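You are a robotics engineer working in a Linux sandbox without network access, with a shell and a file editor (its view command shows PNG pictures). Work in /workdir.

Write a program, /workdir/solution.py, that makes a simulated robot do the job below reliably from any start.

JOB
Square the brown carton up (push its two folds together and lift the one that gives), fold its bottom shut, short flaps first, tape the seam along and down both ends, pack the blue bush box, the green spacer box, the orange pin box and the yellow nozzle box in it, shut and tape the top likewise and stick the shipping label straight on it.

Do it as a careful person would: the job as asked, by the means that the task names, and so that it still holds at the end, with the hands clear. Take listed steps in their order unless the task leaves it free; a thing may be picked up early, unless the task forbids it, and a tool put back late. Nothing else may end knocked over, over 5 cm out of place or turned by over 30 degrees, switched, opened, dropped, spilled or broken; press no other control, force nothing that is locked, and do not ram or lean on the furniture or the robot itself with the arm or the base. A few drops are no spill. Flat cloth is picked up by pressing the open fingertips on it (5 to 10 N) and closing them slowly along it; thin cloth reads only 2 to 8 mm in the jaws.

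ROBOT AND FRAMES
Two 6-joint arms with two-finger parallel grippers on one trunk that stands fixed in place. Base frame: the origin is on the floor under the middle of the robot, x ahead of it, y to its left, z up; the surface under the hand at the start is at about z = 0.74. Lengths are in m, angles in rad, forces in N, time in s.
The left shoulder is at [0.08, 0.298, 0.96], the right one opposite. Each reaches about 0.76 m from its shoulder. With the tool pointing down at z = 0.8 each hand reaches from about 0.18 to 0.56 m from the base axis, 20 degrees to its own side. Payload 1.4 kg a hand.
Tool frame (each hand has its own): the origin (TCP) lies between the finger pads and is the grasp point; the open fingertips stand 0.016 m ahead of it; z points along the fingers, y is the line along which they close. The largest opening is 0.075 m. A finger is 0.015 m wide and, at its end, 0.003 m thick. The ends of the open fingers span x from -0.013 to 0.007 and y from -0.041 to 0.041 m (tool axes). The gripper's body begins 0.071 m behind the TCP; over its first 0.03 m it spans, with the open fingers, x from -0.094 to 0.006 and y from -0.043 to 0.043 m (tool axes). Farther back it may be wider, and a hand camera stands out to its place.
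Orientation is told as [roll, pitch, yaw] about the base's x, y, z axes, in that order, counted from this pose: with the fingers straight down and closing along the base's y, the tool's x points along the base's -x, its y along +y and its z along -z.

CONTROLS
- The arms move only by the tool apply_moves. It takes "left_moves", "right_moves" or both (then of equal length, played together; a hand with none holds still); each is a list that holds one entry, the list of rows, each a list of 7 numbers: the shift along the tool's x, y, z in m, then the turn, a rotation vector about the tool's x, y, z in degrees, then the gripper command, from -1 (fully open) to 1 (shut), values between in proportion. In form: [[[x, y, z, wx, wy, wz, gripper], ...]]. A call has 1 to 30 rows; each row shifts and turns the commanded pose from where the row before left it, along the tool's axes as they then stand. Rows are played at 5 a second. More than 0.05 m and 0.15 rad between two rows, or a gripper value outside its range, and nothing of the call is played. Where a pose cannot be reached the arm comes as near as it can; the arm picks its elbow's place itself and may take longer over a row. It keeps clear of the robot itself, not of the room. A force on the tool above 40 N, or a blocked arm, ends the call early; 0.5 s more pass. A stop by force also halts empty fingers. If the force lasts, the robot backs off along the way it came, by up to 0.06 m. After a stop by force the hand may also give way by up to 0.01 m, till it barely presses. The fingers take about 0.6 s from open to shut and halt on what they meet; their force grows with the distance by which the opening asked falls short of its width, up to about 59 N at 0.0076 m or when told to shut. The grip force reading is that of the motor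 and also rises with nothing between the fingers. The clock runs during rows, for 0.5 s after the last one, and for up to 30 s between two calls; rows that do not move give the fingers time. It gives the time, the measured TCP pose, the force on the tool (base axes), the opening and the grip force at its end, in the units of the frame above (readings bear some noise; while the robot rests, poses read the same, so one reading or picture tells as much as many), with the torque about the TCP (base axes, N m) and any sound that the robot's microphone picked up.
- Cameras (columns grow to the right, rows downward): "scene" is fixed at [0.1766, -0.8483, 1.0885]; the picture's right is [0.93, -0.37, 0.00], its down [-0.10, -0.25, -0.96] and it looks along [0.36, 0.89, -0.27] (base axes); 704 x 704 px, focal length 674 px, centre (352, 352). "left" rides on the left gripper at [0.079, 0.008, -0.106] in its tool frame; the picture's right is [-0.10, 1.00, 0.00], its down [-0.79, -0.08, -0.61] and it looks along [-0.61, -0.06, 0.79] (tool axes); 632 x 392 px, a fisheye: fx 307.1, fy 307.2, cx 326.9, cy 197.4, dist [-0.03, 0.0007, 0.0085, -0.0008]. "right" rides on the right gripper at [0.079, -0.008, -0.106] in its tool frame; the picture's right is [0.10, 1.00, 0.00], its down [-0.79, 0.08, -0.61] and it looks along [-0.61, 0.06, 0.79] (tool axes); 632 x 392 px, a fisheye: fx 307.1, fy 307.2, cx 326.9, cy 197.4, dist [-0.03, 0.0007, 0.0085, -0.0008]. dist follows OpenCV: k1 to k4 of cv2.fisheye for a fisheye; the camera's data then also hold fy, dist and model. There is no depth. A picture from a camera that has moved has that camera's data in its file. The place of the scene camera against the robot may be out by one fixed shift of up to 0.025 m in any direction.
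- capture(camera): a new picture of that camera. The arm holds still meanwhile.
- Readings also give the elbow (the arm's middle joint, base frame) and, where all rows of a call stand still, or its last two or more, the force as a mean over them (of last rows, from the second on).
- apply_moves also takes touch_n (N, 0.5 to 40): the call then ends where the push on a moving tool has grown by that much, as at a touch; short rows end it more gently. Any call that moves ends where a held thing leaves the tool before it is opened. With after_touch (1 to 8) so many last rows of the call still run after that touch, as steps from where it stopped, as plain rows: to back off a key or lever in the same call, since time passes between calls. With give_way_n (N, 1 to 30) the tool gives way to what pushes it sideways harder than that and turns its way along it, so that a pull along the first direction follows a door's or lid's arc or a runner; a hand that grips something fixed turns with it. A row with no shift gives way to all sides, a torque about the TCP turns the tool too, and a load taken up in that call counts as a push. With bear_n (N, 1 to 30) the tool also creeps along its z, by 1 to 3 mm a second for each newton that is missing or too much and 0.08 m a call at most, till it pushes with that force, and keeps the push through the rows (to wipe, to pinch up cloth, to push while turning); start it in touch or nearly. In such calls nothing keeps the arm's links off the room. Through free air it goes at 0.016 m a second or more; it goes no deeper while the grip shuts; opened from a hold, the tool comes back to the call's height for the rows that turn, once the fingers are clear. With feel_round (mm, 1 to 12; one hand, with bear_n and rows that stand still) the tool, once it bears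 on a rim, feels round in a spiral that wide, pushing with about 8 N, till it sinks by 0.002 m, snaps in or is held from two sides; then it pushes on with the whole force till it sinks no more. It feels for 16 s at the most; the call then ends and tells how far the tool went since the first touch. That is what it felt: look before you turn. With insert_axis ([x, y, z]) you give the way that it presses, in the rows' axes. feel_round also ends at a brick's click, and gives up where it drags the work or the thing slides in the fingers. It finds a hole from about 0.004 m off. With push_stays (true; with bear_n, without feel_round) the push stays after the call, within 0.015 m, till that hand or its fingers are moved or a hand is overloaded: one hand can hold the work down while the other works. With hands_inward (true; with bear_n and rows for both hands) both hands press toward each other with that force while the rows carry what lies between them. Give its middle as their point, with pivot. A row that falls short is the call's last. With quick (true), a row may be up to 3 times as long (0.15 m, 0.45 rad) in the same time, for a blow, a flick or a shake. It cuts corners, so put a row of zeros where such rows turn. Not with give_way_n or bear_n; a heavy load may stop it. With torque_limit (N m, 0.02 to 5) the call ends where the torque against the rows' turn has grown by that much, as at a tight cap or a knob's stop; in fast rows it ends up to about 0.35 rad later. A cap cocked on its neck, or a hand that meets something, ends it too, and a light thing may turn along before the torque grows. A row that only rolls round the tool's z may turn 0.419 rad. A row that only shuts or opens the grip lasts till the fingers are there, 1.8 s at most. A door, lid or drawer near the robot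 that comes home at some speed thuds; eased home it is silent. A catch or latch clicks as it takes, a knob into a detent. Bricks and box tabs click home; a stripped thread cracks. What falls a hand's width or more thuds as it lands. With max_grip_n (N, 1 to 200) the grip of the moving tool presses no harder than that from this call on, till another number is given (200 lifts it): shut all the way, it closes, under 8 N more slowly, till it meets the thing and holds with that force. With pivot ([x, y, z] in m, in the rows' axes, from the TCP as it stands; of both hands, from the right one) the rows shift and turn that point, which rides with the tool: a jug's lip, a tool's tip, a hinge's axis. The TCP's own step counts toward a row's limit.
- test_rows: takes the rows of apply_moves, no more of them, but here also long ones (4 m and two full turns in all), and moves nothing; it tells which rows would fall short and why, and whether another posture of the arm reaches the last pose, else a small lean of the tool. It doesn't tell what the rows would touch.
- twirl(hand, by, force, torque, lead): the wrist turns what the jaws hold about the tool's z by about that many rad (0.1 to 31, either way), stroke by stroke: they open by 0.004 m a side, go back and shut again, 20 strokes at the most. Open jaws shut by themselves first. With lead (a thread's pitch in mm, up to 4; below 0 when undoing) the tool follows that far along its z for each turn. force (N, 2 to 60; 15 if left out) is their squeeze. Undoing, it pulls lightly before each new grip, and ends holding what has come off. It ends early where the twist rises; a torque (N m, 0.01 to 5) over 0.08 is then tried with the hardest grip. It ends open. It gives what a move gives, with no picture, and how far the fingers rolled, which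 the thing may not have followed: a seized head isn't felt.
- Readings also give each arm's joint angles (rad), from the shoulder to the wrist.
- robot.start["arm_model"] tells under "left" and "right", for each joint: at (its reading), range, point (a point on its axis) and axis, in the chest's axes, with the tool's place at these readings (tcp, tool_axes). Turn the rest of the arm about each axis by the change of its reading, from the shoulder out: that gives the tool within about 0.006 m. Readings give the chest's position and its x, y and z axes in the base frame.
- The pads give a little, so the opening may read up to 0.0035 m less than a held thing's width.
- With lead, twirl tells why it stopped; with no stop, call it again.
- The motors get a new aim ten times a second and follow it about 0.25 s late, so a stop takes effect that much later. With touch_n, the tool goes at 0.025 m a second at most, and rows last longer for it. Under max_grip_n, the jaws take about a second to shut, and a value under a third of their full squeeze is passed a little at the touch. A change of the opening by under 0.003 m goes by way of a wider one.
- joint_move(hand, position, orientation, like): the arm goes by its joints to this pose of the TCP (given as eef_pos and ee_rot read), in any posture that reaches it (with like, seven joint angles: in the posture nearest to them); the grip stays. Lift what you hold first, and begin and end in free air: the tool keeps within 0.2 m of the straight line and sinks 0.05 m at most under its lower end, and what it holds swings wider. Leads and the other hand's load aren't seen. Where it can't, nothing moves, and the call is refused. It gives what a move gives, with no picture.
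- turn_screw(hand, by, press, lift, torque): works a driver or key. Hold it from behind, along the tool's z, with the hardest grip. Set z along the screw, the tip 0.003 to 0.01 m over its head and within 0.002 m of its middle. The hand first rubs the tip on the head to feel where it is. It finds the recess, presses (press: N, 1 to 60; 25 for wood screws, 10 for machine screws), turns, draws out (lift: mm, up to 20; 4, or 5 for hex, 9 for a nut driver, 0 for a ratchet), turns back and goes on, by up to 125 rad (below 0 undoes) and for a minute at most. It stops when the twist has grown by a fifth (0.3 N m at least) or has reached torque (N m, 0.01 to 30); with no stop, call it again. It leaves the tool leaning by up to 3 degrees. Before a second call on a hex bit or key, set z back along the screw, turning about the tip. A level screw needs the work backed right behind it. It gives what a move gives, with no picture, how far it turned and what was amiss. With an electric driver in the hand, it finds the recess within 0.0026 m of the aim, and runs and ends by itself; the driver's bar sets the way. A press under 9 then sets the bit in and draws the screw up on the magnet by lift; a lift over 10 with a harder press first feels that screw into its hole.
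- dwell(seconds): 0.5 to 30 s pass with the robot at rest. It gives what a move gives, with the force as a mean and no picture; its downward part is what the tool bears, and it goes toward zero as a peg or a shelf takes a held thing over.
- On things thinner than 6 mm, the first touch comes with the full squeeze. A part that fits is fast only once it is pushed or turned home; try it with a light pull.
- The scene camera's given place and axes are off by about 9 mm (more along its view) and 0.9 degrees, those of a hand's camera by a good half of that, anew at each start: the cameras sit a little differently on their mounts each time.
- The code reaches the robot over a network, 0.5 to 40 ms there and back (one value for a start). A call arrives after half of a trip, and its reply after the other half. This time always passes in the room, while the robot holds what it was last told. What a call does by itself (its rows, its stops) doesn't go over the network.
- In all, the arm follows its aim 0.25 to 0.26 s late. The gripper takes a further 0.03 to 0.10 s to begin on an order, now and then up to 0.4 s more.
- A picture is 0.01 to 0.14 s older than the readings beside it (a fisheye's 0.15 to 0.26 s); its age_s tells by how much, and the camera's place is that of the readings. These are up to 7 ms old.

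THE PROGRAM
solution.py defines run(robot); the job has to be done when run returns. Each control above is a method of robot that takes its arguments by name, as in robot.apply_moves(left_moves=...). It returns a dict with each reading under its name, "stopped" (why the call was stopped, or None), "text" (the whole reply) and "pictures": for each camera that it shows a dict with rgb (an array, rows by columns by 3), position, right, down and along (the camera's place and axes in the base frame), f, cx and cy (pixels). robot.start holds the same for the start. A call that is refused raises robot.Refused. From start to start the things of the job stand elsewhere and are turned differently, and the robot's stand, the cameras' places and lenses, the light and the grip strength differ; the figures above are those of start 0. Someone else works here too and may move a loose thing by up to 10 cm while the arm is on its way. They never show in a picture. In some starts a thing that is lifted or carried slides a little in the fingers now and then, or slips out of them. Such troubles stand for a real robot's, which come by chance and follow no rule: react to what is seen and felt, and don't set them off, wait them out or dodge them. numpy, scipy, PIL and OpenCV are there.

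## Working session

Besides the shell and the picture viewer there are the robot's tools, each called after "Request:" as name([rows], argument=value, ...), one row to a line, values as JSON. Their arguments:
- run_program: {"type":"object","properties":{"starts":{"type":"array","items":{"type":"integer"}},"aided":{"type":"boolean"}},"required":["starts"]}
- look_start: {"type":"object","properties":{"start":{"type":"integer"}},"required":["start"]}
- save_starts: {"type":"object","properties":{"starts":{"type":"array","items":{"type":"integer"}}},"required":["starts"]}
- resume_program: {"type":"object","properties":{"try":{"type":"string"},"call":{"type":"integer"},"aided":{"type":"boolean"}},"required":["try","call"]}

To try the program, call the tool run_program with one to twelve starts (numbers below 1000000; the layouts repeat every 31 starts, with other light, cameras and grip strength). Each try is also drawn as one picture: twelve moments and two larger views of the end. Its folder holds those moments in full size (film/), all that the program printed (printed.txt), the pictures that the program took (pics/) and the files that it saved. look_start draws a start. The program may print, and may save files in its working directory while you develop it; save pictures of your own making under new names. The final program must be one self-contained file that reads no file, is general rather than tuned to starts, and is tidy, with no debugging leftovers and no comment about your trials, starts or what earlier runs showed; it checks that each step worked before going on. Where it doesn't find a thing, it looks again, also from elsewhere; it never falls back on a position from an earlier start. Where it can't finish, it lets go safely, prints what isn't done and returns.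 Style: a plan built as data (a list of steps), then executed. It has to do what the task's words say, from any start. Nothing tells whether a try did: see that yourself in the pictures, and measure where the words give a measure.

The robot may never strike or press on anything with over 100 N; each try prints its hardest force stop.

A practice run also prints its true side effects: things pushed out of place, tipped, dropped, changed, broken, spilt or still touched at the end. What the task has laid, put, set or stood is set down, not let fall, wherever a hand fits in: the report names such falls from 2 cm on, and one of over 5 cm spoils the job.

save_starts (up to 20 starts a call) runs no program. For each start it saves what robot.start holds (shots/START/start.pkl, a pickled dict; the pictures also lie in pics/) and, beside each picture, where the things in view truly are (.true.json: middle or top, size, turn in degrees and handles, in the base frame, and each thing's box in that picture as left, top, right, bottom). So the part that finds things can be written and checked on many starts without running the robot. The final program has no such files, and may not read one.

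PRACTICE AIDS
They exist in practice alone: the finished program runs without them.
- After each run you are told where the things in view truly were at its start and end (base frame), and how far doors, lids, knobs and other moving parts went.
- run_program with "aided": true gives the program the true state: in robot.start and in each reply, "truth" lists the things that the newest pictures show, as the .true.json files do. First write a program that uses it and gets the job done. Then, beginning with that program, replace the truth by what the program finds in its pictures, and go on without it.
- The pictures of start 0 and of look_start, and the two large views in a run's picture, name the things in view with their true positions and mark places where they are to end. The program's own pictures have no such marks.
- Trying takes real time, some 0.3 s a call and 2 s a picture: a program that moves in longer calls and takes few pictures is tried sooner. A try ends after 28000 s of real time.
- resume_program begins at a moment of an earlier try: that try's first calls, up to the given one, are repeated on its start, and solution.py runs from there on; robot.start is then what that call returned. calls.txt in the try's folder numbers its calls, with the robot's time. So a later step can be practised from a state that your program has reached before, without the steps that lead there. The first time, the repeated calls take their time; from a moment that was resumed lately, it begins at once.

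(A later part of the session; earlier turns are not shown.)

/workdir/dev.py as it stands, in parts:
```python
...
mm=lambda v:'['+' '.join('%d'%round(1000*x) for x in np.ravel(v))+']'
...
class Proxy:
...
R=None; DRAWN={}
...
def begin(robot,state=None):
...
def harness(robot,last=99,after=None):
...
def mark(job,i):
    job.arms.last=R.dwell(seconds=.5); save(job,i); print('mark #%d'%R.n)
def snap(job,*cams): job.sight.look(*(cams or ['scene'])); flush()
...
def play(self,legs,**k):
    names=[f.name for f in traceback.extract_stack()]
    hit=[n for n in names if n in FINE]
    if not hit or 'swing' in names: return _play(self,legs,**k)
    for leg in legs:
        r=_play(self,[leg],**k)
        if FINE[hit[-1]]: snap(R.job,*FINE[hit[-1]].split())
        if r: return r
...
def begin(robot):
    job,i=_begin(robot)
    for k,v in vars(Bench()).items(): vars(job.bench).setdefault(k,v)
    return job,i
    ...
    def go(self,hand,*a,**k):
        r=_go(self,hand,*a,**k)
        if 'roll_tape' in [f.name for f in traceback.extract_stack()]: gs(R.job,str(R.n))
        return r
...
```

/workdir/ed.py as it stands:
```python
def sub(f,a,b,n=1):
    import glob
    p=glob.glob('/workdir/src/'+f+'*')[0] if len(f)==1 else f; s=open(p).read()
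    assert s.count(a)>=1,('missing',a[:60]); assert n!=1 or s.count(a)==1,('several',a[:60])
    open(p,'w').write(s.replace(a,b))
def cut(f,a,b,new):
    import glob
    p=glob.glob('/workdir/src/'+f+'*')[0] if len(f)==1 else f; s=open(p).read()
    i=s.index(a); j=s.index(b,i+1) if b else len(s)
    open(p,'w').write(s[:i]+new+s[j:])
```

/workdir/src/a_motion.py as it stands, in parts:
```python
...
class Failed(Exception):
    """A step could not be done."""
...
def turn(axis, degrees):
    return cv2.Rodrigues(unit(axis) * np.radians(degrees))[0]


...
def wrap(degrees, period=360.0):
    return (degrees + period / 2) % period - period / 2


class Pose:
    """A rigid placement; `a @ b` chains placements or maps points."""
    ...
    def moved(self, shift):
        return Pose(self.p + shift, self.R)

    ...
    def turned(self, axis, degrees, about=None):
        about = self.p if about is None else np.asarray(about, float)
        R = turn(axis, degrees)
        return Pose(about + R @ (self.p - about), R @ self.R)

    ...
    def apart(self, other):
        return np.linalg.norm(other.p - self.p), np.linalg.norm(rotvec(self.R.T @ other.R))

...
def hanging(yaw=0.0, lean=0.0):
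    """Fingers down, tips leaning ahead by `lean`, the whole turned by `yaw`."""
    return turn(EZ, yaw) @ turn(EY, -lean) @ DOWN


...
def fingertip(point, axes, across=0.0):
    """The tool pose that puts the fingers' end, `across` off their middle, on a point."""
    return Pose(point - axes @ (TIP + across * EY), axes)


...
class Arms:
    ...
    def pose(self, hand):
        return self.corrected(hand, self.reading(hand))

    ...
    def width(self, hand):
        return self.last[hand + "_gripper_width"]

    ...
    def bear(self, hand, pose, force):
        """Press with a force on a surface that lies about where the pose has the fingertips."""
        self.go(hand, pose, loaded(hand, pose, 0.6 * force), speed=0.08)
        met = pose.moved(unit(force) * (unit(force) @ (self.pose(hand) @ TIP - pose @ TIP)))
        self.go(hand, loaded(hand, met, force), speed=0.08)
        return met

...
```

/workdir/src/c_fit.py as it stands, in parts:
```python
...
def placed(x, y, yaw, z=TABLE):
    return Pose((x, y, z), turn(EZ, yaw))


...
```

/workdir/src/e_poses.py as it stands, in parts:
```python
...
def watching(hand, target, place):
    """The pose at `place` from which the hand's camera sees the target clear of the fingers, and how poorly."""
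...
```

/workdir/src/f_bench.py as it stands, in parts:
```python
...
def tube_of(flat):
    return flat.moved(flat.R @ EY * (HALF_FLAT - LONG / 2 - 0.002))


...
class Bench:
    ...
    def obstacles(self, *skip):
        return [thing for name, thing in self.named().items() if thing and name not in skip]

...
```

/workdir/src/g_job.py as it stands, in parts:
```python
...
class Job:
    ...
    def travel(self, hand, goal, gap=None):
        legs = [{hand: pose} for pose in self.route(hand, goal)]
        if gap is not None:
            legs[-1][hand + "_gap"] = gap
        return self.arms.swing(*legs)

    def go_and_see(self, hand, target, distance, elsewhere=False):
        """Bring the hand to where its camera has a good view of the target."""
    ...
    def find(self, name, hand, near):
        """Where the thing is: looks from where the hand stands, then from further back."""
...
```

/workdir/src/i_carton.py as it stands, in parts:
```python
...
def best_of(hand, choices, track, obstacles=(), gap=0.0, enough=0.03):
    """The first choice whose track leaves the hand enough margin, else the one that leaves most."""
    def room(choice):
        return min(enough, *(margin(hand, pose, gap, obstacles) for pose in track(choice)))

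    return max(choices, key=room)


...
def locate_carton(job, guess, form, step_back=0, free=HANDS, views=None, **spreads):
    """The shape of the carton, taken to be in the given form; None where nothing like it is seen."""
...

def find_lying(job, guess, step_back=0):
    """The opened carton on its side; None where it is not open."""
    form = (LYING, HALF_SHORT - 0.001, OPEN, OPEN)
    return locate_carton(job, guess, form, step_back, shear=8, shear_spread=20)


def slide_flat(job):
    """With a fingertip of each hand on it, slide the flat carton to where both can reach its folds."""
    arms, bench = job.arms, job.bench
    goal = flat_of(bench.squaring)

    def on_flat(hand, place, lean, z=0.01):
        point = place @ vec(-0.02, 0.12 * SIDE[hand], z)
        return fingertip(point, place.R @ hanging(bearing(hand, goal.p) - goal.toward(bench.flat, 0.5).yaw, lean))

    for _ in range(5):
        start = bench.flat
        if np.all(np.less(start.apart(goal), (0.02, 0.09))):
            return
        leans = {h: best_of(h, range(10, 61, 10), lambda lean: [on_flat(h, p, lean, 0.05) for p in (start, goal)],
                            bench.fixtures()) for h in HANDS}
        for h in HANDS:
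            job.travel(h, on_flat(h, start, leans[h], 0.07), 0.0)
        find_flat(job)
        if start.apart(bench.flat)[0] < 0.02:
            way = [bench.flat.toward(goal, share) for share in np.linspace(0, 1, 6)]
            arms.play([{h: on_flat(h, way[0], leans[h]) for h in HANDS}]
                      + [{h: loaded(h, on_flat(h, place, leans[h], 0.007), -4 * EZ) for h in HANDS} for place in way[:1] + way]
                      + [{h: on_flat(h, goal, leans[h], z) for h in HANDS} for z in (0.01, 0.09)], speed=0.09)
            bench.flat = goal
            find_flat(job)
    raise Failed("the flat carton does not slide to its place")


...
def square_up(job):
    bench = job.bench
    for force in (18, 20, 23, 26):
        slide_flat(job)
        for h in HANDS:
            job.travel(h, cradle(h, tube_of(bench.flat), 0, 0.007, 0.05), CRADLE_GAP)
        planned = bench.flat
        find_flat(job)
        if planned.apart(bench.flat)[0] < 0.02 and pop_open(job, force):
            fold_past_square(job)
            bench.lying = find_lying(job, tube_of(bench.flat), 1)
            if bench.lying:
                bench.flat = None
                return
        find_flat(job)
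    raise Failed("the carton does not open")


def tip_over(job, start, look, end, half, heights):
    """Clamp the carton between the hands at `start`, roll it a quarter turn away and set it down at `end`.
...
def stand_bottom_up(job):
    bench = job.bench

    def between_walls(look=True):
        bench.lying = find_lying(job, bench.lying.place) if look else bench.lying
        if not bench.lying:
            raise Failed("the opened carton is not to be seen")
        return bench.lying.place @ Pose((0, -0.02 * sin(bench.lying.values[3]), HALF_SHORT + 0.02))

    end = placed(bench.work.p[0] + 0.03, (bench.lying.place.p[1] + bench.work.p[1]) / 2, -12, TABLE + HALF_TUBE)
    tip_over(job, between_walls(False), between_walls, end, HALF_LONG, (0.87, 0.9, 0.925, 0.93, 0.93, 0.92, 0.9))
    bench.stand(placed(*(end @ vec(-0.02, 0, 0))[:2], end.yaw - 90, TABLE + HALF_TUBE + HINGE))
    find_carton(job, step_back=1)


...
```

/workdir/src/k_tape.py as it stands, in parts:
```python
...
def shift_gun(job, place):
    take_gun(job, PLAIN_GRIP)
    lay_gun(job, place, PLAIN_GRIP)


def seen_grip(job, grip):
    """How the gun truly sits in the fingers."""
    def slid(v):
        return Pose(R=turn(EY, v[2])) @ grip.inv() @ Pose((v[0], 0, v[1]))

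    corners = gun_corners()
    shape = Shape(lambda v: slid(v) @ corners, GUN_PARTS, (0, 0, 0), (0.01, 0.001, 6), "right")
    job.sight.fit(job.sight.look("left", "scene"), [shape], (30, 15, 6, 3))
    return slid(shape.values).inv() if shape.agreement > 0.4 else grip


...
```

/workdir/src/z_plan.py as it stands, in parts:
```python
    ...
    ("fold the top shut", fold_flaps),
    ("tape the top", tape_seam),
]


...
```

View /workdir/m.png

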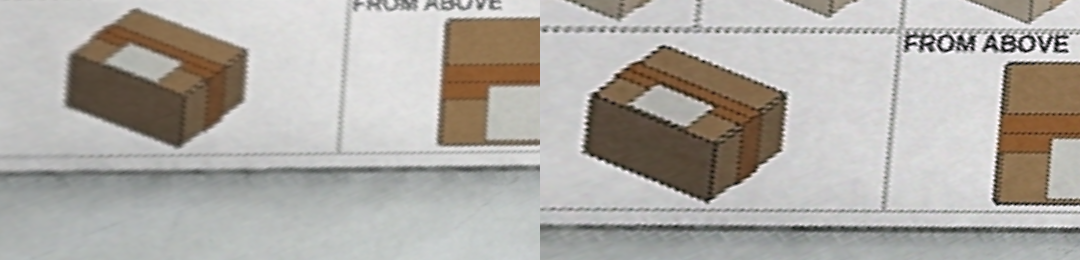

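```bash
cd /workdir; cat > src/m_label.py <<'E'


LABEL_BITE, LABEL_GAP = 0.012, 0.03
LABEL_FREE = LABEL[1] - LABEL[0] - LABEL_BITE
LABEL_SPOT = Pose((0, -0.04, 2 * BOARD - 0.001))


def label_grip(roll, skew):
    """The fingers on the label's free end, in the label's axes."""
    return fingertip((LABEL[0] + LABEL_BITE) * EX, hanging(skew, 75) @ turn(EZ, roll))


def peeling(feeder, grip):
    """The hand's way to the label, and up and back with it."""
    return [feeder @ grip.moved(vec(x, 0, FEEDER[5] + z))
            for x, z in ((-0.05, 0.012), (-0.02, 0.004), (0, 0.003), (0.004, 0.03), (0.02, 0.07), (0.02, 0.11), (-0.04, 0.12))]


def laying(spot, grip):
    """The hand's way down with the label, whose far edge comes to rest first."""
    tilted = grip.turned(EY, 6, grip @ TIP)
    return [spot @ tilted.moved(vec(LABEL_FREE * (1 - cos(angle)), 0, LABEL_FREE * sin(angle) + above))
            for angle, above in ((42, 0.025), (42, 0), (30, 0), (18, 0), (6, 0))]


def holds_label(job):
    return job.arms.width("left") < 0.002


def take_label(job):
    arms, bench = job.arms, job.bench

    def track(style):
        return peeling(bench.feeder, label_grip(*style)) + laying(bench.standing @ LABEL_SPOT, label_grip(*style))

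    for _ in range(4):
        job.go_and_see("left", bench.feeder.p + FEEDER[5] * EZ, 0.24)
        bench.feeder = job.find("feeder", "left", bench.feeder)
        grip = label_grip(*best_of("left", list(product((90, -90), (0, -15, 15, -30))), track,
                                   bench.obstacles("label", "feeder", "carton"), LABEL_GAP, 0.015))
        way = peeling(bench.feeder, grip)
        job.travel("left", way[0], LABEL_GAP)
        arms.play([{"left": way[1]}, {"left": way[2]}, {"left_gap": 0.0, "rows": 5}], speed=0.06)
        if holds_label(job):
            arms.go("left", *way[3:], speed=0.05)
            return grip
        arms.play([{"left_gap": LABEL_GAP, "rows": 3}, {"left": way[0]}], speed=0.06)
    raise Failed("the label cannot be taken")


def on_label(spot, along, across=0.0, above=0.0):
    return spot @ fingertip(vec(along, across, above), hanging(80, 10))
E
cat > /tmp/e.py <<'E'
from ed import *
sub('k','''def seen_grip(job, grip):''','''def return_gun(job):
    bench = job.bench
    for _ in range(3):
        if np.all(np.less(bench.gun.apart(bench.gun_home), (0.015, 0.15))):
            return
        shift_gun(job, bench.gun_home)
        bench.gun = job.find("gun", "right", bench.gun)
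    raise Failed("the tape gun does not lie in its place")


def seen_grip(job, grip):''')
sub('z','''    ("tape the top", tape_seam),
''','''    ("tape the top", tape_seam),
    ("put the tape gun back", return_gun),
''')
E
PYTHONPATH=. python3 /tmp/e.py; cat b1.py; cat sim.py
cat > solution.py <<'E'
import sys; sys.path.insert(0,'/workdir')
from dev import *
import dev
def lab(job,t=''):
    x=dev.R.now.get('shipping label'); K=job.bench.standing
    print(t,dev.R.n,x and (mm(x['centre']),mm(K.inv()@vec(*x['centre'])),mm(x['size']),x['yaw'],x['tilt'],x['foot_top_z']),'tip',mm(K.inv()@job.arms.pose('left')@TIP),'w%.1f'%(1000*job.arms.width('left')),job.arms.heard)
def after(job,R):
    A=job.arms; B=job.bench
    job.travel("right", watching("right", B.standing.p, B.standing @ vec(0.03, -0.14, 0.13))[0], OPENING)
    grip=take_label(job); snap(job,'left','scene'); lab(job,'taken')
    way=laying(B.standing@LABEL_SPOT,grip); job.grip=grip
    job.travel('left',way[0]); snap(job,'left','right','scene'); lab(job,'over')
    mark(job,17)
def run(robot): harness(robot,after=after)
E
```

```text
from dev import *
LY=pickle.load(open('layouts.pk','rb'))
LY[24]['gun'][0]=.5; LY[3]['bin'][0]=.57
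def bench(s):
    o=LY[s]; B=Bench(); B.edge=o['bin'][0]-.26; B.end=o['bin'][1]+.11; B.bin=placed(*o['bin']); B.feeder=placed(*o['shipping']); B.gun=B.gun_home=placed(*o['gun'])
    B.flat=placed(*o['flat']); B.carton=flat_block(B.flat); B.boxes={n:placed(*o[n]) for n in BOXES}; return B
if __name__=='__main__':
  for s in map(int,sys.argv[1:]):
    t=time.time(); B=bench(s); B.choose_places(); o='%d e%.2f sq%s %d w%s'%(s,B.edge,B.squaring.p[:2].round(2),round(B.squaring.yaw),B.work.p[:2].round(2))
    for _ in range(7):
        todo=[n for n in BOXES if not B.well_placed(n,B.boxes[n])]
        if not todo: break
        for h,n in product(HANDS,todo):
            r=B.route_for(n,h)
            if r: break
        if not r: o+=' STUCK %s'%[(n,B.boxes[n].p[:2].round(2).tolist()) for n in todo]; break
        g=B.boxes[n].inv()@r[0][0]
        o+=' | %s%s l%.0f r%.0f->%s'%(h[0].upper(),n[0],np.degrees(np.arccos(-r[0][2].R[2,2])),np.degrees(np.arcsin(g.R[2,1])),r[1].p[:2].round(2)); B.boxes[n]=r[1]
    print(o,'%.0fs'%(time.time()-t),flush=True)
import dev
from dev import *
VERB=[1]
def dry(job):
    """no robot: play legs perfectly, report reach and clearance"""
    A=job.arms; A.offsets={h:np.zeros(6) for h in HANDS}; A.reading=lambda h:A.sent[h]; A.wd={}
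    A.width=lambda h:max(A.gap[h],A.wd.get(h,.0033)); A.force=lambda h:np.zeros(3)
    def play(legs,**k):
        who=[f for f in traceback.extract_stack() if '/src' in f.filename and 'a_motion' not in f.filename and 'g_job' not in f.filename][-1]
        names=list(job.bench.named()); worst={}
        for i,leg in enumerate(legs):
            a=dict(A.sent)
            for s in (.5,1):
                for h in HANDS:
                    A.gap[h]=leg.get(h+'_gap',A.gap[h])
                    if h in leg:
                        w=a[h].toward(leg[h],s); A.sent[h]=arm_pose(h,reachable_angles(h,w)); d=w.apart(A.sent[h])
                        if d[1]>.05 or d[0]>.005: worst[h[0]+'.reach']=min(worst.get(h[0]+'.reach',(9,)),(-round(np.degrees(d[1])),i,round(1000*np.linalg.norm(w@TIP-A.sent[h]@TIP))))
                B={h:job.balls(h,A.sent[h]) for h in HANDS}; c={'arms':ball_gap(*B.values())}
                for h in HANDS:
                    if h in leg:
                        c.update({h[0]+'.'+n:t.clearance(B[h]) for n,t in job.bench.named().items() if t and (n!='carton' or k.get('speed')==.3)}); c[h[0]+'.body']=body_gap(h,A.sent[h],gripper_balls(0.))
                for n,v in c.items():
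                    if v<.008: worst[n]=min(worst.get(n,(99,)),(round(1000*v),i))
        if worst: print('  ',who.name,who.lineno,' '.join('%s%s'%(n,list(v)) for n,v in worst.items()))
    A.play=play
    for k,v in vars(Bench()).items(): vars(job.bench).setdefault(k,v)
    dev.holds_gun=lambda j:True; dev.find_carton=lambda *a,**k:np.zeros(4); dev.find_flat=lambda j:None; job.find=lambda n,h,near:near
    return job
```

Request:
resume_program(try="065_start1", call=490, aided=true)

```text
start 1: the program crashed; ended at 756 s after 0 calls; force stops 0; side effects: none; picture: runs/066_start1/film.png
truly, at the start (base frame, m): brown carton middle [0.4, -0.095, 0.742], turned -90.0 degrees; blue bush box middle [0.31, 0.274, 0.759], turned 6.0 degrees; brown carton inside top [0.355, -0.095, 0.828], turned -90.0 degrees; green spacer box middle [0.295, 0.195, 0.757], turned -87.0 degrees; orange pin box middle [0.35, 0.132, 0.755], turned 84.0 degrees; yellow nozzle box middle [0.468, 0.174, 0.758], turned -122.0 degrees; shipping label middle [0.57, 0.155, 0.815], turned -90.0 degrees; brown carton left bottom flap middle [0.31, -0.06, 0.749], turned to 0.0 degrees (shut 90.0, open 0.0); brown carton front bottom flap middle [0.306, -0.095, 0.742], turned to 0.0 degrees (shut 90.0, open 0.0); brown carton left wall middle [0.4, -0.06, 0.749], turned to 2.0 degrees (shut 90.0, open 0.0); brown carton back bottom flap middle [0.306, -0.265, 0.752], turned to 0.0 degrees (shut 90.0, open 0.0); brown carton back wall middle [0.4, -0.265, 0.752], turned to 178.0 degrees (shut 90.0, open 0.0); brown carton left top flap middle [0.49, -0.06, 0.749], turned to 0.0 degrees (shut 90.0, open 0.0); brown carton front top flap middle [0.494, -0.095, 0.742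], turned to 0.0 degrees (shut 90.0, open 0.0); brown carton right bottom flap middle [0.31, -0.3, 0.745], turned to -0.0 degrees (shut 90.0, open 0.0); notes bin middle [0.47, 0.365, 0.802], turned -90.0 degrees
truly, at the end (base frame, m): brown carton middle [0.364, -0.188, 0.792], turned 154.0 degrees; blue bush box middle [0.445, -0.173, 0.766], turned -116.0 degrees; brown carton inside top [0.403, -0.11, 0.748], turned 154.0 degrees; green spacer box middle [0.482, -0.108, 0.764], turned -116.0 degrees; orange pin box middle [0.446, -0.164, 0.8], turned 63.0 degrees; yellow nozzle box middle [0.477, -0.108, 0.799], turned -117.0 degrees; shipping label middle [0.57, 0.155, 0.815], turned -90.0 degrees; brown carton right wall middle [0.296, -0.057, 0.792], turned to 91.5 degrees (shut 90.0, open 0.0); brown carton back top flap middle [0.43, -0.065, 0.869], turned to 52.7 degrees (shut 90.0, open 0.0); brown carton front top flap middle [0.38, -0.157, 0.869], turned to 53.4 degrees (shut 90.0, open 0.0); brown carton back wall middle [0.446, -0.035, 0.792], turned to 88.5 degrees (shut 90.0, open 0.0); red tape gun middle [0.507, -0.439, 0.769], turned 79.0 degrees; brown carton back bottom flap middle [0.426, -0.073, 0.742], turned to 90.0 degrees (shut 90.0, open 0.0); brown carton left top flap middle [0.476, -0.145, 0.84], turned to 88.6 degrees (shut 90.0, open 0.0); brown carton front bottom flap middle [0.383, -0.149, 0.742], turned to 90.0 degrees (shut 90.0, open 0.0); brown carton left bottom flap middle [0.476, -0.145, 0.745], turned to 89.7 degrees (shut 90.0, open 0.0)
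truly, parts that move: brown carton left bottom flap turns from 90 (shut) to 0 (open) degrees: 0 at the start, 0 to 89.7 on the way, 89.7 at the end; brown carton front bottom flap turns from 90 (shut) to 0 (open) degrees: 0 at the start, 0 to 90 on the way, 90 at the end; brown carton left wall turns from 90 (shut) to 0 (open) degrees: 2 at the start, 2 to 91.7 on the way, 91.5 at the end; brown carton back bottom flap turns from 90 (shut) to 0 (open) degrees: 0 at the start, 0 to 90 on the way, 90 at the end; brown carton back wall turns from 90 (shut) to 0 (open) degrees: 178 at the start, 88.3 to 178 on the way, 88.5 at the end; brown carton left top flap turns from 90 (shut) to 0 (open) degrees: 0 at the start, -0.5 to 97.9 on the way, 88.6 at the end; brown carton front top flap turns from 90 (shut) to 0 (open) degrees: 0 at the start, 0 to 90.3 on the way, 53.4 at the end; brown carton right bottom flap turns from 90 (shut) to 0 (open) degrees: -0 at the start, -0 to -0 on the way, -0 at the end
Traceback (most recent call last):
  File "solution.py", line 14, in run
    def run(robot): harness(robot,after=after)
                    ~~~~~~~^^^^^^^^^^^^^^^^^^^
  File "/workdir/dev.py", line 85, in harness
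    job,i=begin(robot)
          ~~~~~^^^^^^^
  File "/workdir/dev.py", line 130, in begin
    job,i=_begin(robot)
          ~~~~~~^^^^^^^
  File "/workdir/dev.py", line 81, in begin
    job,i,R.n,T=best[2]; R.T={**T,**R.T}; print('from',best[1][14:],'%.4f'%best[0]); job.arms.robot=R; job.arms.last=robot.start
                ~~~~^^^
TypeError: 'NoneType' object is not subscriptable
```

```bash
cd /workdir; ls runs/0[56]*/state_*; nproc; free -g | head -2
```

```text
runs/050_start1/state_03_84_118.3.pk
runs/051_start1/state_03_71_117.5.pk
runs/051_start1/state_04_107_172.7.pk
runs/052_start1/state_05_128_199.1.pk
runs/052_start1/state_06_194_245.4.pk
runs/053_start1/state_06_182_243.0.pk
runs/054_start1/state_06_174_255.8.pk
runs/056_start1/state_06_180_260.7.pk
runs/057_start1/state_06_181_263.1.pk
runs/060_start1/state_07_249_385.3.pk
runs/061_start1/state_07_260_395.9.pk
runs/062_start1/state_08_283_460.5.pk
runs/062_start1/state_09_284_461.5.pk
runs/063_start1/state_10_301_496.5.pk
runs/063_start1/state_11_322_531.7.pk
runs/063_start1/state_12_338_556.7.pk
runs/063_start1/state_13_354_582.7.pk
runs/064_start1/state_14_411_651.0.pk
runs/065_start1/state_14_414_653.0.pk
runs/065_start1/state_15_490_778.5.pk
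2
               total        used        free      shared  buff/cache   available
Mem:               3           0           3           0           0           3
```

```bash
cd /workdir; cat >> dev.py <<'E'
def lab(job,t=''):
    x=R.now.get('shipping label'); K=job.bench.standing
    print(t,R.n,x and '%s %s %s y%.1f t%s %s'%(mm(x['centre']),mm(K.inv()@vec(*x['centre'])),mm(x['size']),wrap(x['yaw']+90-K.yaw,180),x['tilt'],x['foot_top_z']),'tip',mm(K.inv()@job.arms.pose('left')@TIP),'w%.1f'%(1000*job.arms.width('left')),job.arms.heard)
E
cat > solution.py <<'E'
import sys; sys.path.insert(0,'/workdir')
from dev import *
import dev
def run(robot):
    job,i=begin(robot)
    A=job.arms; B=job.bench
    return_gun(job); print(dev.R.T['red tape gun'], B.gun_home.p,B.gun_home.yaw)
    job.travel("right", watching("right", B.standing.p, B.standing @ vec(0.03, -0.14, 0.13))[0], OPENING)
    grip=take_label(job); snap(job,'left','scene'); lab(job,'taken')
    way=laying(B.standing@LABEL_SPOT,grip); job.grip=grip
    job.travel('left',way[0]); snap(job,'left','right','scene'); lab(job,'over')
    mark(job,17)
E
```

```text
(no output)
```

Request:
resume_program(try="061_start1", call=260, aided=true)

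```text
start 1: the program crashed; ended at 418 s after 14 calls; force stops 0; side effects: none; picture: runs/067_start1/film.png
truly, at the start (base frame, m): brown carton middle [0.4, -0.095, 0.742], turned -90.0 degrees; blue bush box middle [0.31, 0.274, 0.759], turned 6.0 degrees; brown carton inside top [0.355, -0.095, 0.828], turned -90.0 degrees; green spacer box middle [0.295, 0.195, 0.757], turned -87.0 degrees; orange pin box middle [0.35, 0.132, 0.755], turned 84.0 degrees; yellow nozzle box middle [0.468, 0.174, 0.758], turned -122.0 degrees; shipping label middle [0.57, 0.155, 0.815], turned -90.0 degrees; brown carton left bottom flap middle [0.31, -0.06, 0.749], turned to 0.0 degrees (shut 90.0, open 0.0); brown carton front bottom flap middle [0.306, -0.095, 0.742], turned to 0.0 degrees (shut 90.0, open 0.0); brown carton left wall middle [0.4, -0.06, 0.749], turned to 2.0 degrees (shut 90.0, open 0.0); brown carton back bottom flap middle [0.306, -0.265, 0.752], turned to 0.0 degrees (shut 90.0, open 0.0); brown carton back wall middle [0.4, -0.265, 0.752], turned to 178.0 degrees (shut 90.0, open 0.0); brown carton left top flap middle [0.49, -0.06, 0.749], turned to 0.0 degrees (shut 90.0, open 0.0); brown carton front top flap middle [0.494, -0.095, 0.742], turned to 0.0 degrees (shut 90.0, open 0.0); brown carton right bottom flap middle [0.31, -0.3, 0.745], turned to -0.0 degrees (shut 90.0, open 0.0); notes bin middle [0.47, 0.365, 0.802], turned -90.0 degrees
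truly, at the end (base frame, m): brown carton middle [0.254, -0.126, 0.876], turned -52.0 degrees; brown carton inside top [0.322, -0.072, 0.921], turned -52.0 degrees; orange pin box middle [0.35, 0.132, 0.755], turned 84.0 degrees; yellow nozzle box middle [0.468, 0.174, 0.758], turned -122.0 degrees; shipping label middle [0.57, 0.155, 0.815], turned -90.0 degrees; brown carton left bottom flap middle [0.273, -0.007, 0.917], turned to 98.6 degrees (shut 90.0, open 0.0); brown carton back bottom flap middle [0.353, -0.041, 0.927], turned to 90.2 degrees (shut 90.0, open 0.0); brown carton left wall middle [0.245, 0.026, 0.876], turned to 91.7 degrees (shut 90.0, open 0.0); brown carton front bottom flap middle [0.288, -0.099, 0.927], turned to 90.1 degrees (shut 90.0, open 0.0); red tape gun middle [0.387, -0.349, 0.769], turned 159.0 degrees; brown carton back wall middle [0.387, -0.014, 0.876], turned to 88.3 degrees (shut 90.0, open 0.0); brown carton right bottom flap middle [0.368, -0.133, 0.923], turned to 89.9 degrees (shut 90.0, open 0.0); brown carton right wall middle [0.396, -0.166, 0.876], turned to 91.7 degrees (shut 90.0, open 0.0); brown carton left top flap middle [0.245, 0.026, 0.787], turned to -0.0 degrees (shut 90.0, open 0.0); brown carton right top flap middle [0.395, -0.165, 0.787], turned to 1.0 degrees (shut 90.0, open 0.0); brown carton back top flap middle [0.386, -0.015, 0.783], turned to 1.3 degrees (shut 90.0, open 0.0)
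truly, parts that move: brown carton left bottom flap turns from 90 (shut) to 0 (open) degrees: 0 at the start, 0 to 98.7 on the way, 98.6 at the end; brown carton front bottom flap turns from 90 (shut) to 0 (open) degrees: 0 at the start, 0 to 90.2 on the way, 90.1 at the end; brown carton left wall turns from 90 (shut) to 0 (open) degrees: 2 at the start, 2 to 91.7 on the way, 91.7 at the end; brown carton back bottom flap turns from 90 (shut) to 0 (open) degrees: 0 at the start, 0 to 90.3 on the way, 90.2 at the end; brown carton back wall turns from 90 (shut) to 0 (open) degrees: 178 at the start, 88.3 to 178 on the way, 88.3 at the end; brown carton left top flap turns from 90 (shut) to 0 (open) degrees: 0 at the start, 0 to 0 on the way, -0 at the end; brown carton front top flap turns from 90 (shut) to 0 (open) degrees: 0 at the start, 0 to 0 on the way, 0 at the end; brown carton right bottom flap turns from 90 (shut) to 0 (open) degrees: -0 at the start, -0 to 90 on the way, 89.9 at the end
from 061_start1/state_07_260_395.9.pk 0.0842
Traceback (most recent call last):
  File "solution.py", line 7, in run
    return_gun(job); print(dev.R.T['red tape gun'], B.gun_home.p,B.gun_home.yaw)
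    ~~~~~~~~~~^^^^^
  File "/workdir/src/k_tape.py", line 103, in return_gun
    shift_gun(job, bench.gun_home)
    ~~~~~~~~~^^^^^^^^^^^^^^^^^^^^^
  File "/workdir/src/k_tape.py", line 94, in shift_gun
    take_gun(job, PLAIN_GRIP)
    ~~~~~~~~^^^^^^^^^^^^^^^^^
  File "/workdir/src/k_tape.py", line 81, in take_gun
    raise Failed("the tape gun cannot be taken")
dev.Failed: the tape gun cannot be taken
```

```bash
cd /workdir; cat > solution.py <<'E'
import sys; sys.path.insert(0,'/workdir')
from dev import *
import dev
def after(job,R):
    A=job.arms; B=job.bench
    job.travel("right", watching("right", B.standing.p, B.standing @ vec(0.03, -0.14, 0.13))[0], OPENING)
    grip=take_label(job); snap(job,'left','scene'); lab(job,'taken')
    spot=B.standing@LABEL_SPOT; way=laying(spot,grip)
    job.travel('left',way[0]); snap(job,'left','right','scene'); lab(job,'over')
    for w in way[1:]:
        A.go('left',w,speed=.05); snap(job,'right','scene'); lab(job,'lay')
    job.travel('right',on_label(spot,.04,0,.04),0.0)
    for u in (.045,.02):
        A.bear('right',on_label(spot,u),-7*EZ); snap(job,'scene'); lab(job,'press')
        if u>.03: A.go('right',on_label(spot,u,0,.015))
    A.play([{'left_gap':.012,'rows':3},{'left':way[-1].moved(spot.R@vec(-.03,0,.003))}],speed=.03); snap(job,'left','scene'); lab(job,'rel')
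    A.go('left',way[-1].moved(spot.R@vec(-.06,0.02,.05))); snap(job,'left','scene'); lab(job,'away')
    A.go('right',on_label(spot,.02,0,.02))
    for u in (-.005,-.028,-.048):
        A.go('right',on_label(spot,u,0,.02)); A.bear('right',on_label(spot,u),-7*EZ); A.go('right',on_label(spot,u,0,.02))
    job.travel("right", watching("right", B.standing.p, B.standing @ vec(0.03, -0.14, 0.09))[0], OPENING)
    snap(job,'left','right','scene'); lab(job,'end')
def run(robot): harness(robot,after=after)
E
```

```text
(no output)
```

Request:
run_program(starts=[1], aided=true)

```text
start 1: the program ran to its end; ended at 105 s after 58 calls; force stops 0; side effects: none; picture: runs/068_start1/film.png
truly, at the start (base frame, m): brown carton middle [0.4, -0.095, 0.742], turned -90.0 degrees; blue bush box middle [0.31, 0.274, 0.759], turned 6.0 degrees; brown carton inside top [0.355, -0.095, 0.828], turned -90.0 degrees; green spacer box middle [0.295, 0.195, 0.757], turned -87.0 degrees; orange pin box middle [0.35, 0.132, 0.755], turned 84.0 degrees; yellow nozzle box middle [0.468, 0.174, 0.758], turned -122.0 degrees; shipping label middle [0.57, 0.155, 0.815], turned -90.0 degrees; brown carton left bottom flap middle [0.31, -0.06, 0.749], turned to 0.0 degrees (shut 90.0, open 0.0); brown carton front bottom flap middle [0.306, -0.095, 0.742], turned to 0.0 degrees (shut 90.0, open 0.0); brown carton left wall middle [0.4, -0.06, 0.749], turned to 2.0 degrees (shut 90.0, open 0.0); brown carton back bottom flap middle [0.306, -0.265, 0.752], turned to 0.0 degrees (shut 90.0, open 0.0); brown carton back wall middle [0.4, -0.265, 0.752], turned to 178.0 degrees (shut 90.0, open 0.0); brown carton left top flap middle [0.49, -0.06, 0.749], turned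 to 0.0 degrees (shut 90.0, open 0.0); brown carton front top flap middle [0.494, -0.095, 0.742], turned to 0.0 degrees (shut 90.0, open 0.0); brown carton right bottom flap middle [0.31, -0.3, 0.745], turned to -0.0 degrees (shut 90.0, open 0.0); notes bin middle [0.47, 0.365, 0.802], turned -90.0 degrees
truly, at the end (base frame, m): brown carton middle [0.389, -0.108, 0.742], turned -100.0 degrees; blue bush box middle [0.31, 0.272, 0.759], turned 11.0 degrees; green spacer box middle [0.262, 0.427, 0.757], turned -151.0 degrees; orange pin box middle [0.35, 0.132, 0.755], turned 84.0 degrees; yellow nozzle box middle [0.468, 0.174, 0.758], turned -122.0 degrees; shipping label middle [0.57, 0.155, 0.815], turned -90.0 degrees; brown carton back bottom flap middle [0.294, -0.107, 0.915], turned to 0.0 degrees (shut 90.0, open 0.0); brown carton right bottom flap middle [0.279, -0.22, 0.828], turned to 0.3 degrees (shut 90.0, open 0.0); brown carton back wall middle [0.387, -0.123, 0.915], turned to 95.3 degrees (shut 90.0, open 0.0); brown carton right wall middle [0.367, -0.235, 0.828], turned to 84.7 degrees (shut 90.0, open 0.0); brown carton left bottom flap middle [0.32, 0.02, 0.829], turned to -0.1 degrees (shut 90.0, open 0.0); brown carton left wall middle [0.409, 0.005, 0.829], turned to 84.7 degrees (shut 90.0, open 0.0); brown carton back top flap middle [0.479, -0.139, 0.915], turned to 0.0 degrees (shut 90.0, open 0.0); brown carton front bottom flap middle [0.297, -0.092, 0.742], turned to 0.9 degrees (shut 90.0, open 0.0); brown carton right top flap middle [0.456, -0.251, 0.828], turned to -0.0 degrees (shut 90.0, open 0.0); brown carton left top flap middle [0.497, -0.01, 0.829], turned to -0.0 degrees (shut 90.0, open 0.0)
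truly, parts that move: brown carton left bottom flap turns from 90 (shut) to 0 (open) degrees: 0 at the start, -0.1 to 0 on the way, -0.1 at the end; brown carton front bottom flap turns from 90 (shut) to 0 (open) degrees: 0 at the start, 0 to 1 on the way, 0.9 at the end; brown carton left wall turns from 90 (shut) to 0 (open) degrees: 2 at the start, 2 to 128.1 on the way, 84.7 at the end; brown carton back bottom flap turns from 90 (shut) to 0 (open) degrees: 0 at the start, 0 to 0 on the way, 0 at the end; brown carton back wall turns from 90 (shut) to 0 (open) degrees: 178 at the start, 51.9 to 178 on the way, 95.3 at the end; brown carton left top flap turns from 90 (shut) to 0 (open) degrees: 0 at the start, 0 to 0 on the way, -0 at the end; brown carton front top flap turns from 90 (shut) to 0 (open) degrees: 0 at the start, 0 to 0.1 on the way, 0.1 at the end; brown carton right bottom flap turns from 90 (shut) to 0 (open) degrees: -0 at the start, -0 to 0.3 on the way, 0.3 at the end
ok 0 survey #21 t36 edge 0.21 end 0.48 bin[468 368] sq[390 -80] -14 w[390 -120]
  NOTE #31 t57 make_room:72>set_box:49 stopped in row 1 (left hand): the force on the tool changed by as much as was asked; the commanded pose now lies on the row's line
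ok 1 make_room #33 t60 
Traceback (most recent call last):
  File "/workdir/dev.py", line 89, in harness
    job.arms.last=R.dwell(seconds=.5); save(job,i+1); print('ok',i,step.__name__,'#%d t%.0f'%(R.n,R.t),report(job,step.__name__))
                                       ~~~~^^^^^^^^^
  File "/workdir/dev.py", line 71, in save
    pickle.dump((job,i,R.n,R.T),open('state_%02d_%d_%.1f.pk'%(i,R.n,R.t),'wb')); a.robot,a.last=r,l
    ~~~~~~~~~~~^^^^^^^^^^^^^^^^^^^^^^^^^^^^^^^^^^^^^^^^^^^^^^^^^^^^^^^^^^^^^^^^
AttributeError: Can't get local object 'carton_shape.<locals>.build'
```

```bash
cd /workdir; cat > /tmp/e.py <<'E'
from ed import *
cut('i','def find_lying','def slide_flat','''def find_lying(job, guess, step_back=0):
    """Find the opened carton on its side; False where it is not open."""
    shape = locate_carton(job, guess, (LYING, HALF_SHORT - 0.001, OPEN, OPEN), step_back, shear=8, shear_spread=20)
    if shape:
        job.bench.lying, job.bench.shear = shape.place, shape.values[3]
    return bool(shape)


''')
sub('i','''            bench.lying = find_lying(job, tube_of(bench.flat), 1)
            if bench.lying:
''','''            if find_lying(job, tube_of(bench.flat), 1):
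''')
cut('i','        bench.lying = find_lying(job, bench.lying.place)','    tip_over(job, between','''        if look and not find_lying(job, bench.lying):
            raise Failed("the opened carton is not to be seen")
        return bench.lying @ Pose((0, -0.02 * sin(bench.shear), HALF_SHORT + 0.02))

    end = placed(bench.work.p[0] + 0.03, (bench.lying.p[1] + bench.work.p[1]) / 2, -12, TABLE + HALF_TUBE)
''')
E
PYTHONPATH=. python3 /tmp/e.py
```

```text
(no output)
```

Request:
run_program(starts=[1,2], aided=true)

```text
start 1: the program ran to its end; ended at 926 s after 583 calls; force stops 0; side effects: none; picture: runs/069_start1/film.png
truly, at the start (base frame, m): brown carton middle [0.4, -0.095, 0.742], turned -90.0 degrees; blue bush box middle [0.31, 0.274, 0.759], turned 6.0 degrees; brown carton inside top [0.355, -0.095, 0.828], turned -90.0 degrees; green spacer box middle [0.295, 0.195, 0.757], turned -87.0 degrees; orange pin box middle [0.35, 0.132, 0.755], turned 84.0 degrees; yellow nozzle box middle [0.468, 0.174, 0.758], turned -122.0 degrees; shipping label middle [0.57, 0.155, 0.815], turned -90.0 degrees; brown carton left bottom flap middle [0.31, -0.06, 0.749], turned to 0.0 degrees (shut 90.0, open 0.0); brown carton front bottom flap middle [0.306, -0.095, 0.742], turned to 0.0 degrees (shut 90.0, open 0.0); brown carton left wall middle [0.4, -0.06, 0.749], turned to 2.0 degrees (shut 90.0, open 0.0); brown carton back bottom flap middle [0.306, -0.265, 0.752], turned to 0.0 degrees (shut 90.0, open 0.0); brown carton back wall middle [0.4, -0.265, 0.752], turned to 178.0 degrees (shut 90.0, open 0.0); brown carton left top flap middle [0.49, -0.06, 0.749], turned to 0.0 degrees (shut 90.0, open 0.0); brown carton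 front top flap middle [0.494, -0.095, 0.742], turned to 0.0 degrees (shut 90.0, open 0.0); brown carton right bottom flap middle [0.31, -0.3, 0.745], turned to -0.0 degrees (shut 90.0, open 0.0); notes bin middle [0.47, 0.365, 0.802], turned -90.0 degrees
truly, at the end (base frame, m): brown carton middle [0.366, -0.196, 0.792], turned 157.0 degrees; shipping label middle [0.566, 0.173, 0.815], turned -108.0 degrees; brown carton right top flap middle [0.329, -0.088, 0.835], turned to 95.2 degrees (shut 90.0, open 0.0); brown carton right wall middle [0.29, -0.069, 0.792], turned to 91.6 degrees (shut 90.0, open 0.0); brown carton front top flap middle [0.383, -0.157, 0.843], turned to 90.2 degrees (shut 90.0, open 0.0); brown carton back top flap middle [0.422, -0.079, 0.843], turned to 90.1 degrees (shut 90.0, open 0.0); brown carton right bottom flap middle [0.329, -0.088, 0.745], turned to 89.7 degrees (shut 90.0, open 0.0); brown carton left top flap middle [0.475, -0.147, 0.839], turned to 89.9 degrees (shut 90.0, open 0.0); brown carton back wall middle [0.439, -0.039, 0.792], turned to 88.4 degrees (shut 90.0, open 0.0); brown carton front bottom flap middle [0.383, -0.157, 0.742], turned to 90.0 degrees (shut 90.0, open 0.0); brown carton left wall middle [0.514, -0.166, 0.792], turned to 91.6 degrees (shut 90.0, open 0.0); red tape gun middle [0.426, -0.505, 0.769], turned 11.0 degrees; carton leaflet middle [0.769, -0.22, 0.873], turned -90.0 degrees; label feeder middle [0.596, 0.155, 0.777], turned -90.0 degrees
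truly, parts that move: brown carton left bottom flap turns from 90 (shut) to 0 (open) degrees: 0 at the start, -0.3 to 164.3 on the way, 89.7 at the end; brown carton front bottom flap turns from 90 (shut) to 0 (open) degrees: 0 at the start, -1.5 to 90.3 on the way, 90 at the end; brown carton left wall turns from 90 (shut) to 0 (open) degrees: 2 at the start, 2 to 127.6 on the way, 91.6 at the end; brown carton back bottom flap turns from 90 (shut) to 0 (open) degrees: 0 at the start, 0 to 90.3 on the way, 90 at the end; brown carton back wall turns from 90 (shut) to 0 (open) degrees: 178 at the start, 52.4 to 178 on the way, 88.4 at the end; brown carton left top flap turns from 90 (shut) to 0 (open) degrees: 0 at the start, -1.5 to 98.9 on the way, 89.9 at the end; brown carton front top flap turns from 90 (shut) to 0 (open) degrees: 0 at the start, -2.4 to 90.3 on the way, 90.2 at the end; brown carton right bottom flap turns from 90 (shut) to 0 (open) degrees: -0 at the start, -0 to 96.4 on the way, 89.7 at the end
 876] t90 in[411 -121 921] y-26.0 bbf=90 fbf=90 lbf=98 rbf=90 rw=92
ok 7 turn_over #317 t555 c[358 -196 792] t90 fbf=90 lbf=94 rw=92
ok 8 steer #318 t556 c[358 -196 792] t90 fbf=90 lbf=94 rw=92
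  NOTE #332 t587 pack:30>set_box:49 stopped in row 1 (left hand): the force on the tool changed by as much as was asked; the commanded pose now lies on the row's line
ok 9 pack #335 t592 c[360 -199 792] t90 bbf=90 fbf=90 lbf=90 rw=92
  NOTE #349 t618 pack:30>set_box:49 stopped in row 1 (left hand): the force on the tool changed by as much as was asked; the commanded pose now lies on the row's line
ok 10 pack #352 t623 c[361 -197 792] t90 bbf=90 fbf=90 lbf=90 rw=92
  NOTE #365 t643 pack:30>set_box:49 stopped in row 1 (left hand): the force on the tool changed by as much as was asked; the commanded pose now lies on the row's line
ok 11 pack #368 t648 c[361 -197 792] t90 bbf=90 fbf=90 lbf=90 rw=92
  NOTE #381 t669 pack:30>set_box:49 stopped in row 1 (left hand): the force on the tool changed by as much as was asked; the commanded pose now lies on the row's line
ok 12 pack #384 t675 c[361 -197 792] t90 bbf=90 fbf=90 lbf=90 rw=92
ok 13 fold_flaps #445 t745 c[365 -196 792] t90 btf=90 fbf=90 ftf=90 ltf=90 rbf=90 rtf=95 rw=92
  NOTE #505 t828 lay_strip:150>roll_tape:126 heard: snap
ok 14 tape_seam #518 t859 c[366 -196 792] t90 btf=90 fbf=90 ftf=90 ltf=90 rbf=90 rtf=95 rw=92
ok 15 return_gun #528 t873 c[366 -196 792] t90 btf=90 fbf=90 ftf=90 ltf=90 rbf=90 rtf=95 rw=92
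taken 536 [566 173 815] [36 339 -25] [76 114 0] y5.5 t1 [0.813, 0.817] tip [-52 332 93] w0.0 
over 540 [566 173 815] [36 339 -25] [76 114 0] y5.5 t1 [0.813, 0.817] tip [-18 -38 100] w0.0 
lay 543 [566 173 815] [36 339 -25] [76 114 0] y5.5 t1 [0.813, 0.817] tip [-17 -39 75] w0.0 
lay 546 [566 173 815] [36 339 -25] [76 114 0] y5.5 t1 [0.813, 0.817] tip [-28 -40 58] w0.0 
lay 549 [566 173 815] [36 339 -25] [76 114 0] y5.5 t1 [0.813, 0.817] tip [-38 -40 39] w0.0 
lay 552 [566 173 815] [36 339 -25] [76 114 0] y5.5 t1 [0.813, 0.817] tip [-42 -40 19] w0.0 
press 556 [566 173 815] [36 339 -25] [76 114 0] y5.5 t1 [0.813, 0.817] tip [-42 -40 19] w0.0 
press 560 [566 173 815] [36 339 -25] [76 114 0] y5.5 t1 [0.813, 0.817] tip [-42 -39 20] w0.0 
rel 563 [566 173 815] [36 339 -25] [76 114 0] y5.5 t1 [0.813, 0.817] tip [-70 -41 21] w11.8 
away 566 [566 173 815] [36 339 -25] [76 114 0] y5.5 t1 [0.813, 0.817] tip [-102 -21 65] w12.0 
end 583 [566 173 815] [36 339 -25] [76 114 0] y5.5 t1 [0.813, 0.817] tip [-102 -21 65] w12.0

start 2: the program ran to its end; ended at 814 s after 536 calls; force stops 0; side effects: none; picture: runs/069_start2/film.png
truly, at the start (base frame, m): brown carton middle [0.45, -0.045, 0.742], turned -90.0 degrees; blue bush box middle [0.345, 0.155, 0.759], turned -93.0 degrees; brown carton inside top [0.405, -0.045, 0.828], turned -90.0 degrees; green spacer box middle [0.303, 0.332, 0.757], turned 97.0 degrees; orange pin box middle [0.439, 0.13, 0.755], turned 138.0 degrees; yellow nozzle box middle [0.51, 0.269, 0.758], turned 64.0 degrees; shipping label middle [0.62, 0.205, 0.815], turned -90.0 degrees; brown carton front bottom flap middle [0.356, -0.045, 0.742], turned to 0.0 degrees (shut 90.0, open 0.0); brown carton left bottom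 flap middle [0.36, -0.01, 0.749], turned to 0.0 degrees (shut 90.0, open 0.0); brown carton back bottom flap middle [0.356, -0.215, 0.752], turned to 0.0 degrees (shut 90.0, open 0.0); brown carton left wall middle [0.45, -0.01, 0.749], turned to 2.0 degrees (shut 90.0, open 0.0); brown carton right bottom flap middle [0.36, -0.25, 0.745], turned to -0.0 degrees (shut 90.0, open 0.0); brown carton back wall middle [0.45, -0.215, 0.752], turned to 178.0 degrees (shut 90.0, open 0.0); brown carton right wall middle [0.45, -0.25, 0.745], turned to 2.0 degrees (shut 90.0, open 0.0); brown carton left top flap middle [0.54, -0.01, 0.749], turned to 0.0 degrees (shut 90.0, open 0.0); brown carton front top flap middle [0.544, -0.045, 0.742], turned to 0.0 degrees (shut 90.0, open 0.0)
truly, at the end (base frame, m): brown carton middle [0.367, -0.195, 0.792], turned 157.0 degrees; shipping label middle [0.382, -0.152, 0.845], turned -115.0 degrees; brown carton right top flap middle [0.33, -0.087, 0.834], turned to 96.8 degrees (shut 90.0, open 0.0); brown carton right wall middle [0.291, -0.069, 0.792], turned to 91.8 degrees (shut 90.0, open 0.0); brown carton front top flap middle [0.384, -0.155, 0.843], turned to 90.1 degrees (shut 90.0, open 0.0); brown carton back top flap middle [0.423, -0.077, 0.843], turned to 90.1 degrees (shut 90.0, open 0.0); brown carton right bottom flap middle [0.33, -0.087, 0.745], turned to 89.7 degrees (shut 90.0, open 0.0); brown carton left top flap middle [0.476, -0.145, 0.839], turned to 89.9 degrees (shut 90.0, open 0.0); brown carton back wall middle [0.439, -0.037, 0.792], turned to 88.2 degrees (shut 90.0, open 0.0); brown carton front bottom flap middle [0.384, -0.155, 0.742], turned to 90.0 degrees (shut 90.0, open 0.0); brown carton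 left wall middle [0.516, -0.163, 0.792], turned to 91.8 degrees (shut 90.0, open 0.0); red tape gun middle [0.474, -0.451, 0.769], turned 10.0 degrees; small parcel tape roll middle [0.4, -0.66, 0.764], turned -90.0 degrees
truly, parts that move: brown carton front bottom flap turns from 90 (shut) to 0 (open) degrees: 0 at the start, -1.5 to 90.3 on the way, 90 at the end; brown carton left bottom flap turns from 90 (shut) to 0 (open) degrees: 0 at the start, 0 to 161.6 on the way, 89.7 at the end; brown carton back bottom flap turns from 90 (shut) to 0 (open) degrees: 0 at the start, -0.6 to 90.3 on the way, 90 at the end; brown carton left wall turns from 90 (shut) to 0 (open) degrees: 2 at the start, 2 to 128.9 on the way, 91.8 at the end; brown carton right bottom flap turns from 90 (shut) to 0 (open) degrees: -0 at the start, -0 to 95.9 on the way, 89.7 at the end; brown carton back wall turns from 90 (shut) to 0 (open) degrees: 178 at the start, 51.1 to 178 on the way, 88.2 at the end; brown carton right wall turns from 90 (shut) to 0 (open) degrees: 2 at the start, 2 to 128.9 on the way, 91.8 at the end; brown carton left top flap turns from 90 (shut) to 0 (open) degrees: 0 at the start, -3.8 to 97.9 on the way, 89.9 at the end
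876] t90 in[403 -130 921] y-27.0 bbf=90 fbf=90 lbf=97 rbf=90 rw=92
ok 7 turn_over #271 t459 c[349 -195 792] t90 fbf=90 lbf=93 rw=92
ok 8 steer #272 t460 c[349 -195 792] t90 fbf=90 lbf=93 rw=92
  NOTE #286 t488 pack:30>set_box:49 stopped in row 1 (left hand): the force on the tool changed by as much as was asked; the commanded pose now lies on the row's line
ok 9 pack #289 t493 c[352 -197 792] t90 bbf=90 fbf=90 lbf=90 rw=92
  NOTE #302 t513 pack:30>set_box:49 stopped in row 1 (left hand): the force on the tool changed by as much as was asked; the commanded pose now lies on the row's line
ok 10 pack #305 t518 c[360 -201 792] t90 bbf=90 fbf=90 lbf=90 rw=92
  NOTE #318 t538 pack:30>set_box:49 stopped in row 1 (left hand): the force on the tool changed by as much as was asked; the commanded pose now lies on the row's line
ok 11 pack #321 t543 c[360 -201 792] t90 bbf=90 fbf=90 lbf=90 rw=92
  NOTE #334 t564 pack:30>set_box:49 stopped in row 1 (left hand): the force on the tool changed by as much as was asked; the commanded pose now lies on the row's line
ok 12 pack #337 t568 c[360 -201 792] t90 bbf=90 fbf=90 lbf=90 rw=92
ok 13 fold_flaps #398 t638 c[367 -195 792] t90 btf=90 fbf=90 ftf=90 ltf=90 rtf=97 rw=92
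  NOTE #458 t719 lay_strip:150>roll_tape:126 heard: snap
ok 14 tape_seam #471 t749 c[367 -195 792] t90 btf=90 fbf=90 ftf=90 ltf=90 rbf=90 rtf=97 rw=92
ok 15 return_gun #481 t763 c[367 -195 792] t90 btf=90 fbf=90 ftf=90 ltf=90 rbf=90 rtf=97 rw=92
taken 489 [573 207 908] [23 364 68] [76 114 0] y23.9 t31 [0.882, 0.934] tip [-3 356 90] w0.3 
over 493 [395 -161 909] [10 -45 70] [76 114 0] y-1.1 t35 [0.879, 0.939] tip [-18 -40 98] w0.3 
lay 496 [395 -160 885] [9 -44 45] [76 114 0] y-1.1 t36 [0.854, 0.915] tip [-19 -40 73] w0.3 
lay 499 [388 -156 871] [1 -43 31] [76 114 0] y-1.1 t30 [0.845, 0.897] tip [-30 -41 56] w0.3 
lay 502 [384 -153 861] [-4 -42 21] [76 114 0] y-1.1 t18 [0.845, 0.878] tip [-39 -40 36] w0.3 
lay 505 [383 -153 852] [-5 -42 12] [76 114 0] y-1.1 t1 [0.845, 0.859] tip [-42 -41 17] w0.3 
press 509 [383 -153 852] [-5 -42 12] [76 114 0] y-1.1 t0 [0.845, 0.858] tip [-42 -41 16] w0.3 
press 513 [383 -153 852] [-5 -42 12] [76 114 0] y-1.1 t0 [0.845, 0.858] tip [-42 -41 16] w0.3 
rel 516 [382 -152 845] [-6 -42 5] [76 114 0] y-1.1 t0 [0.845, 0.846] tip [-73 -41 17] w12.2 
away 519 [382 -152 845] [-6 -42 5] [76 114 0] y-1.1 t0 [0.845, 0.846] tip [-104 -22 63] w12.2 
end 536 [382 -152 845] [-6 -42 5] [76 114 0] y-1.1 t0 [0.845, 0.845] tip [-104 -22 63] w12.2
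```

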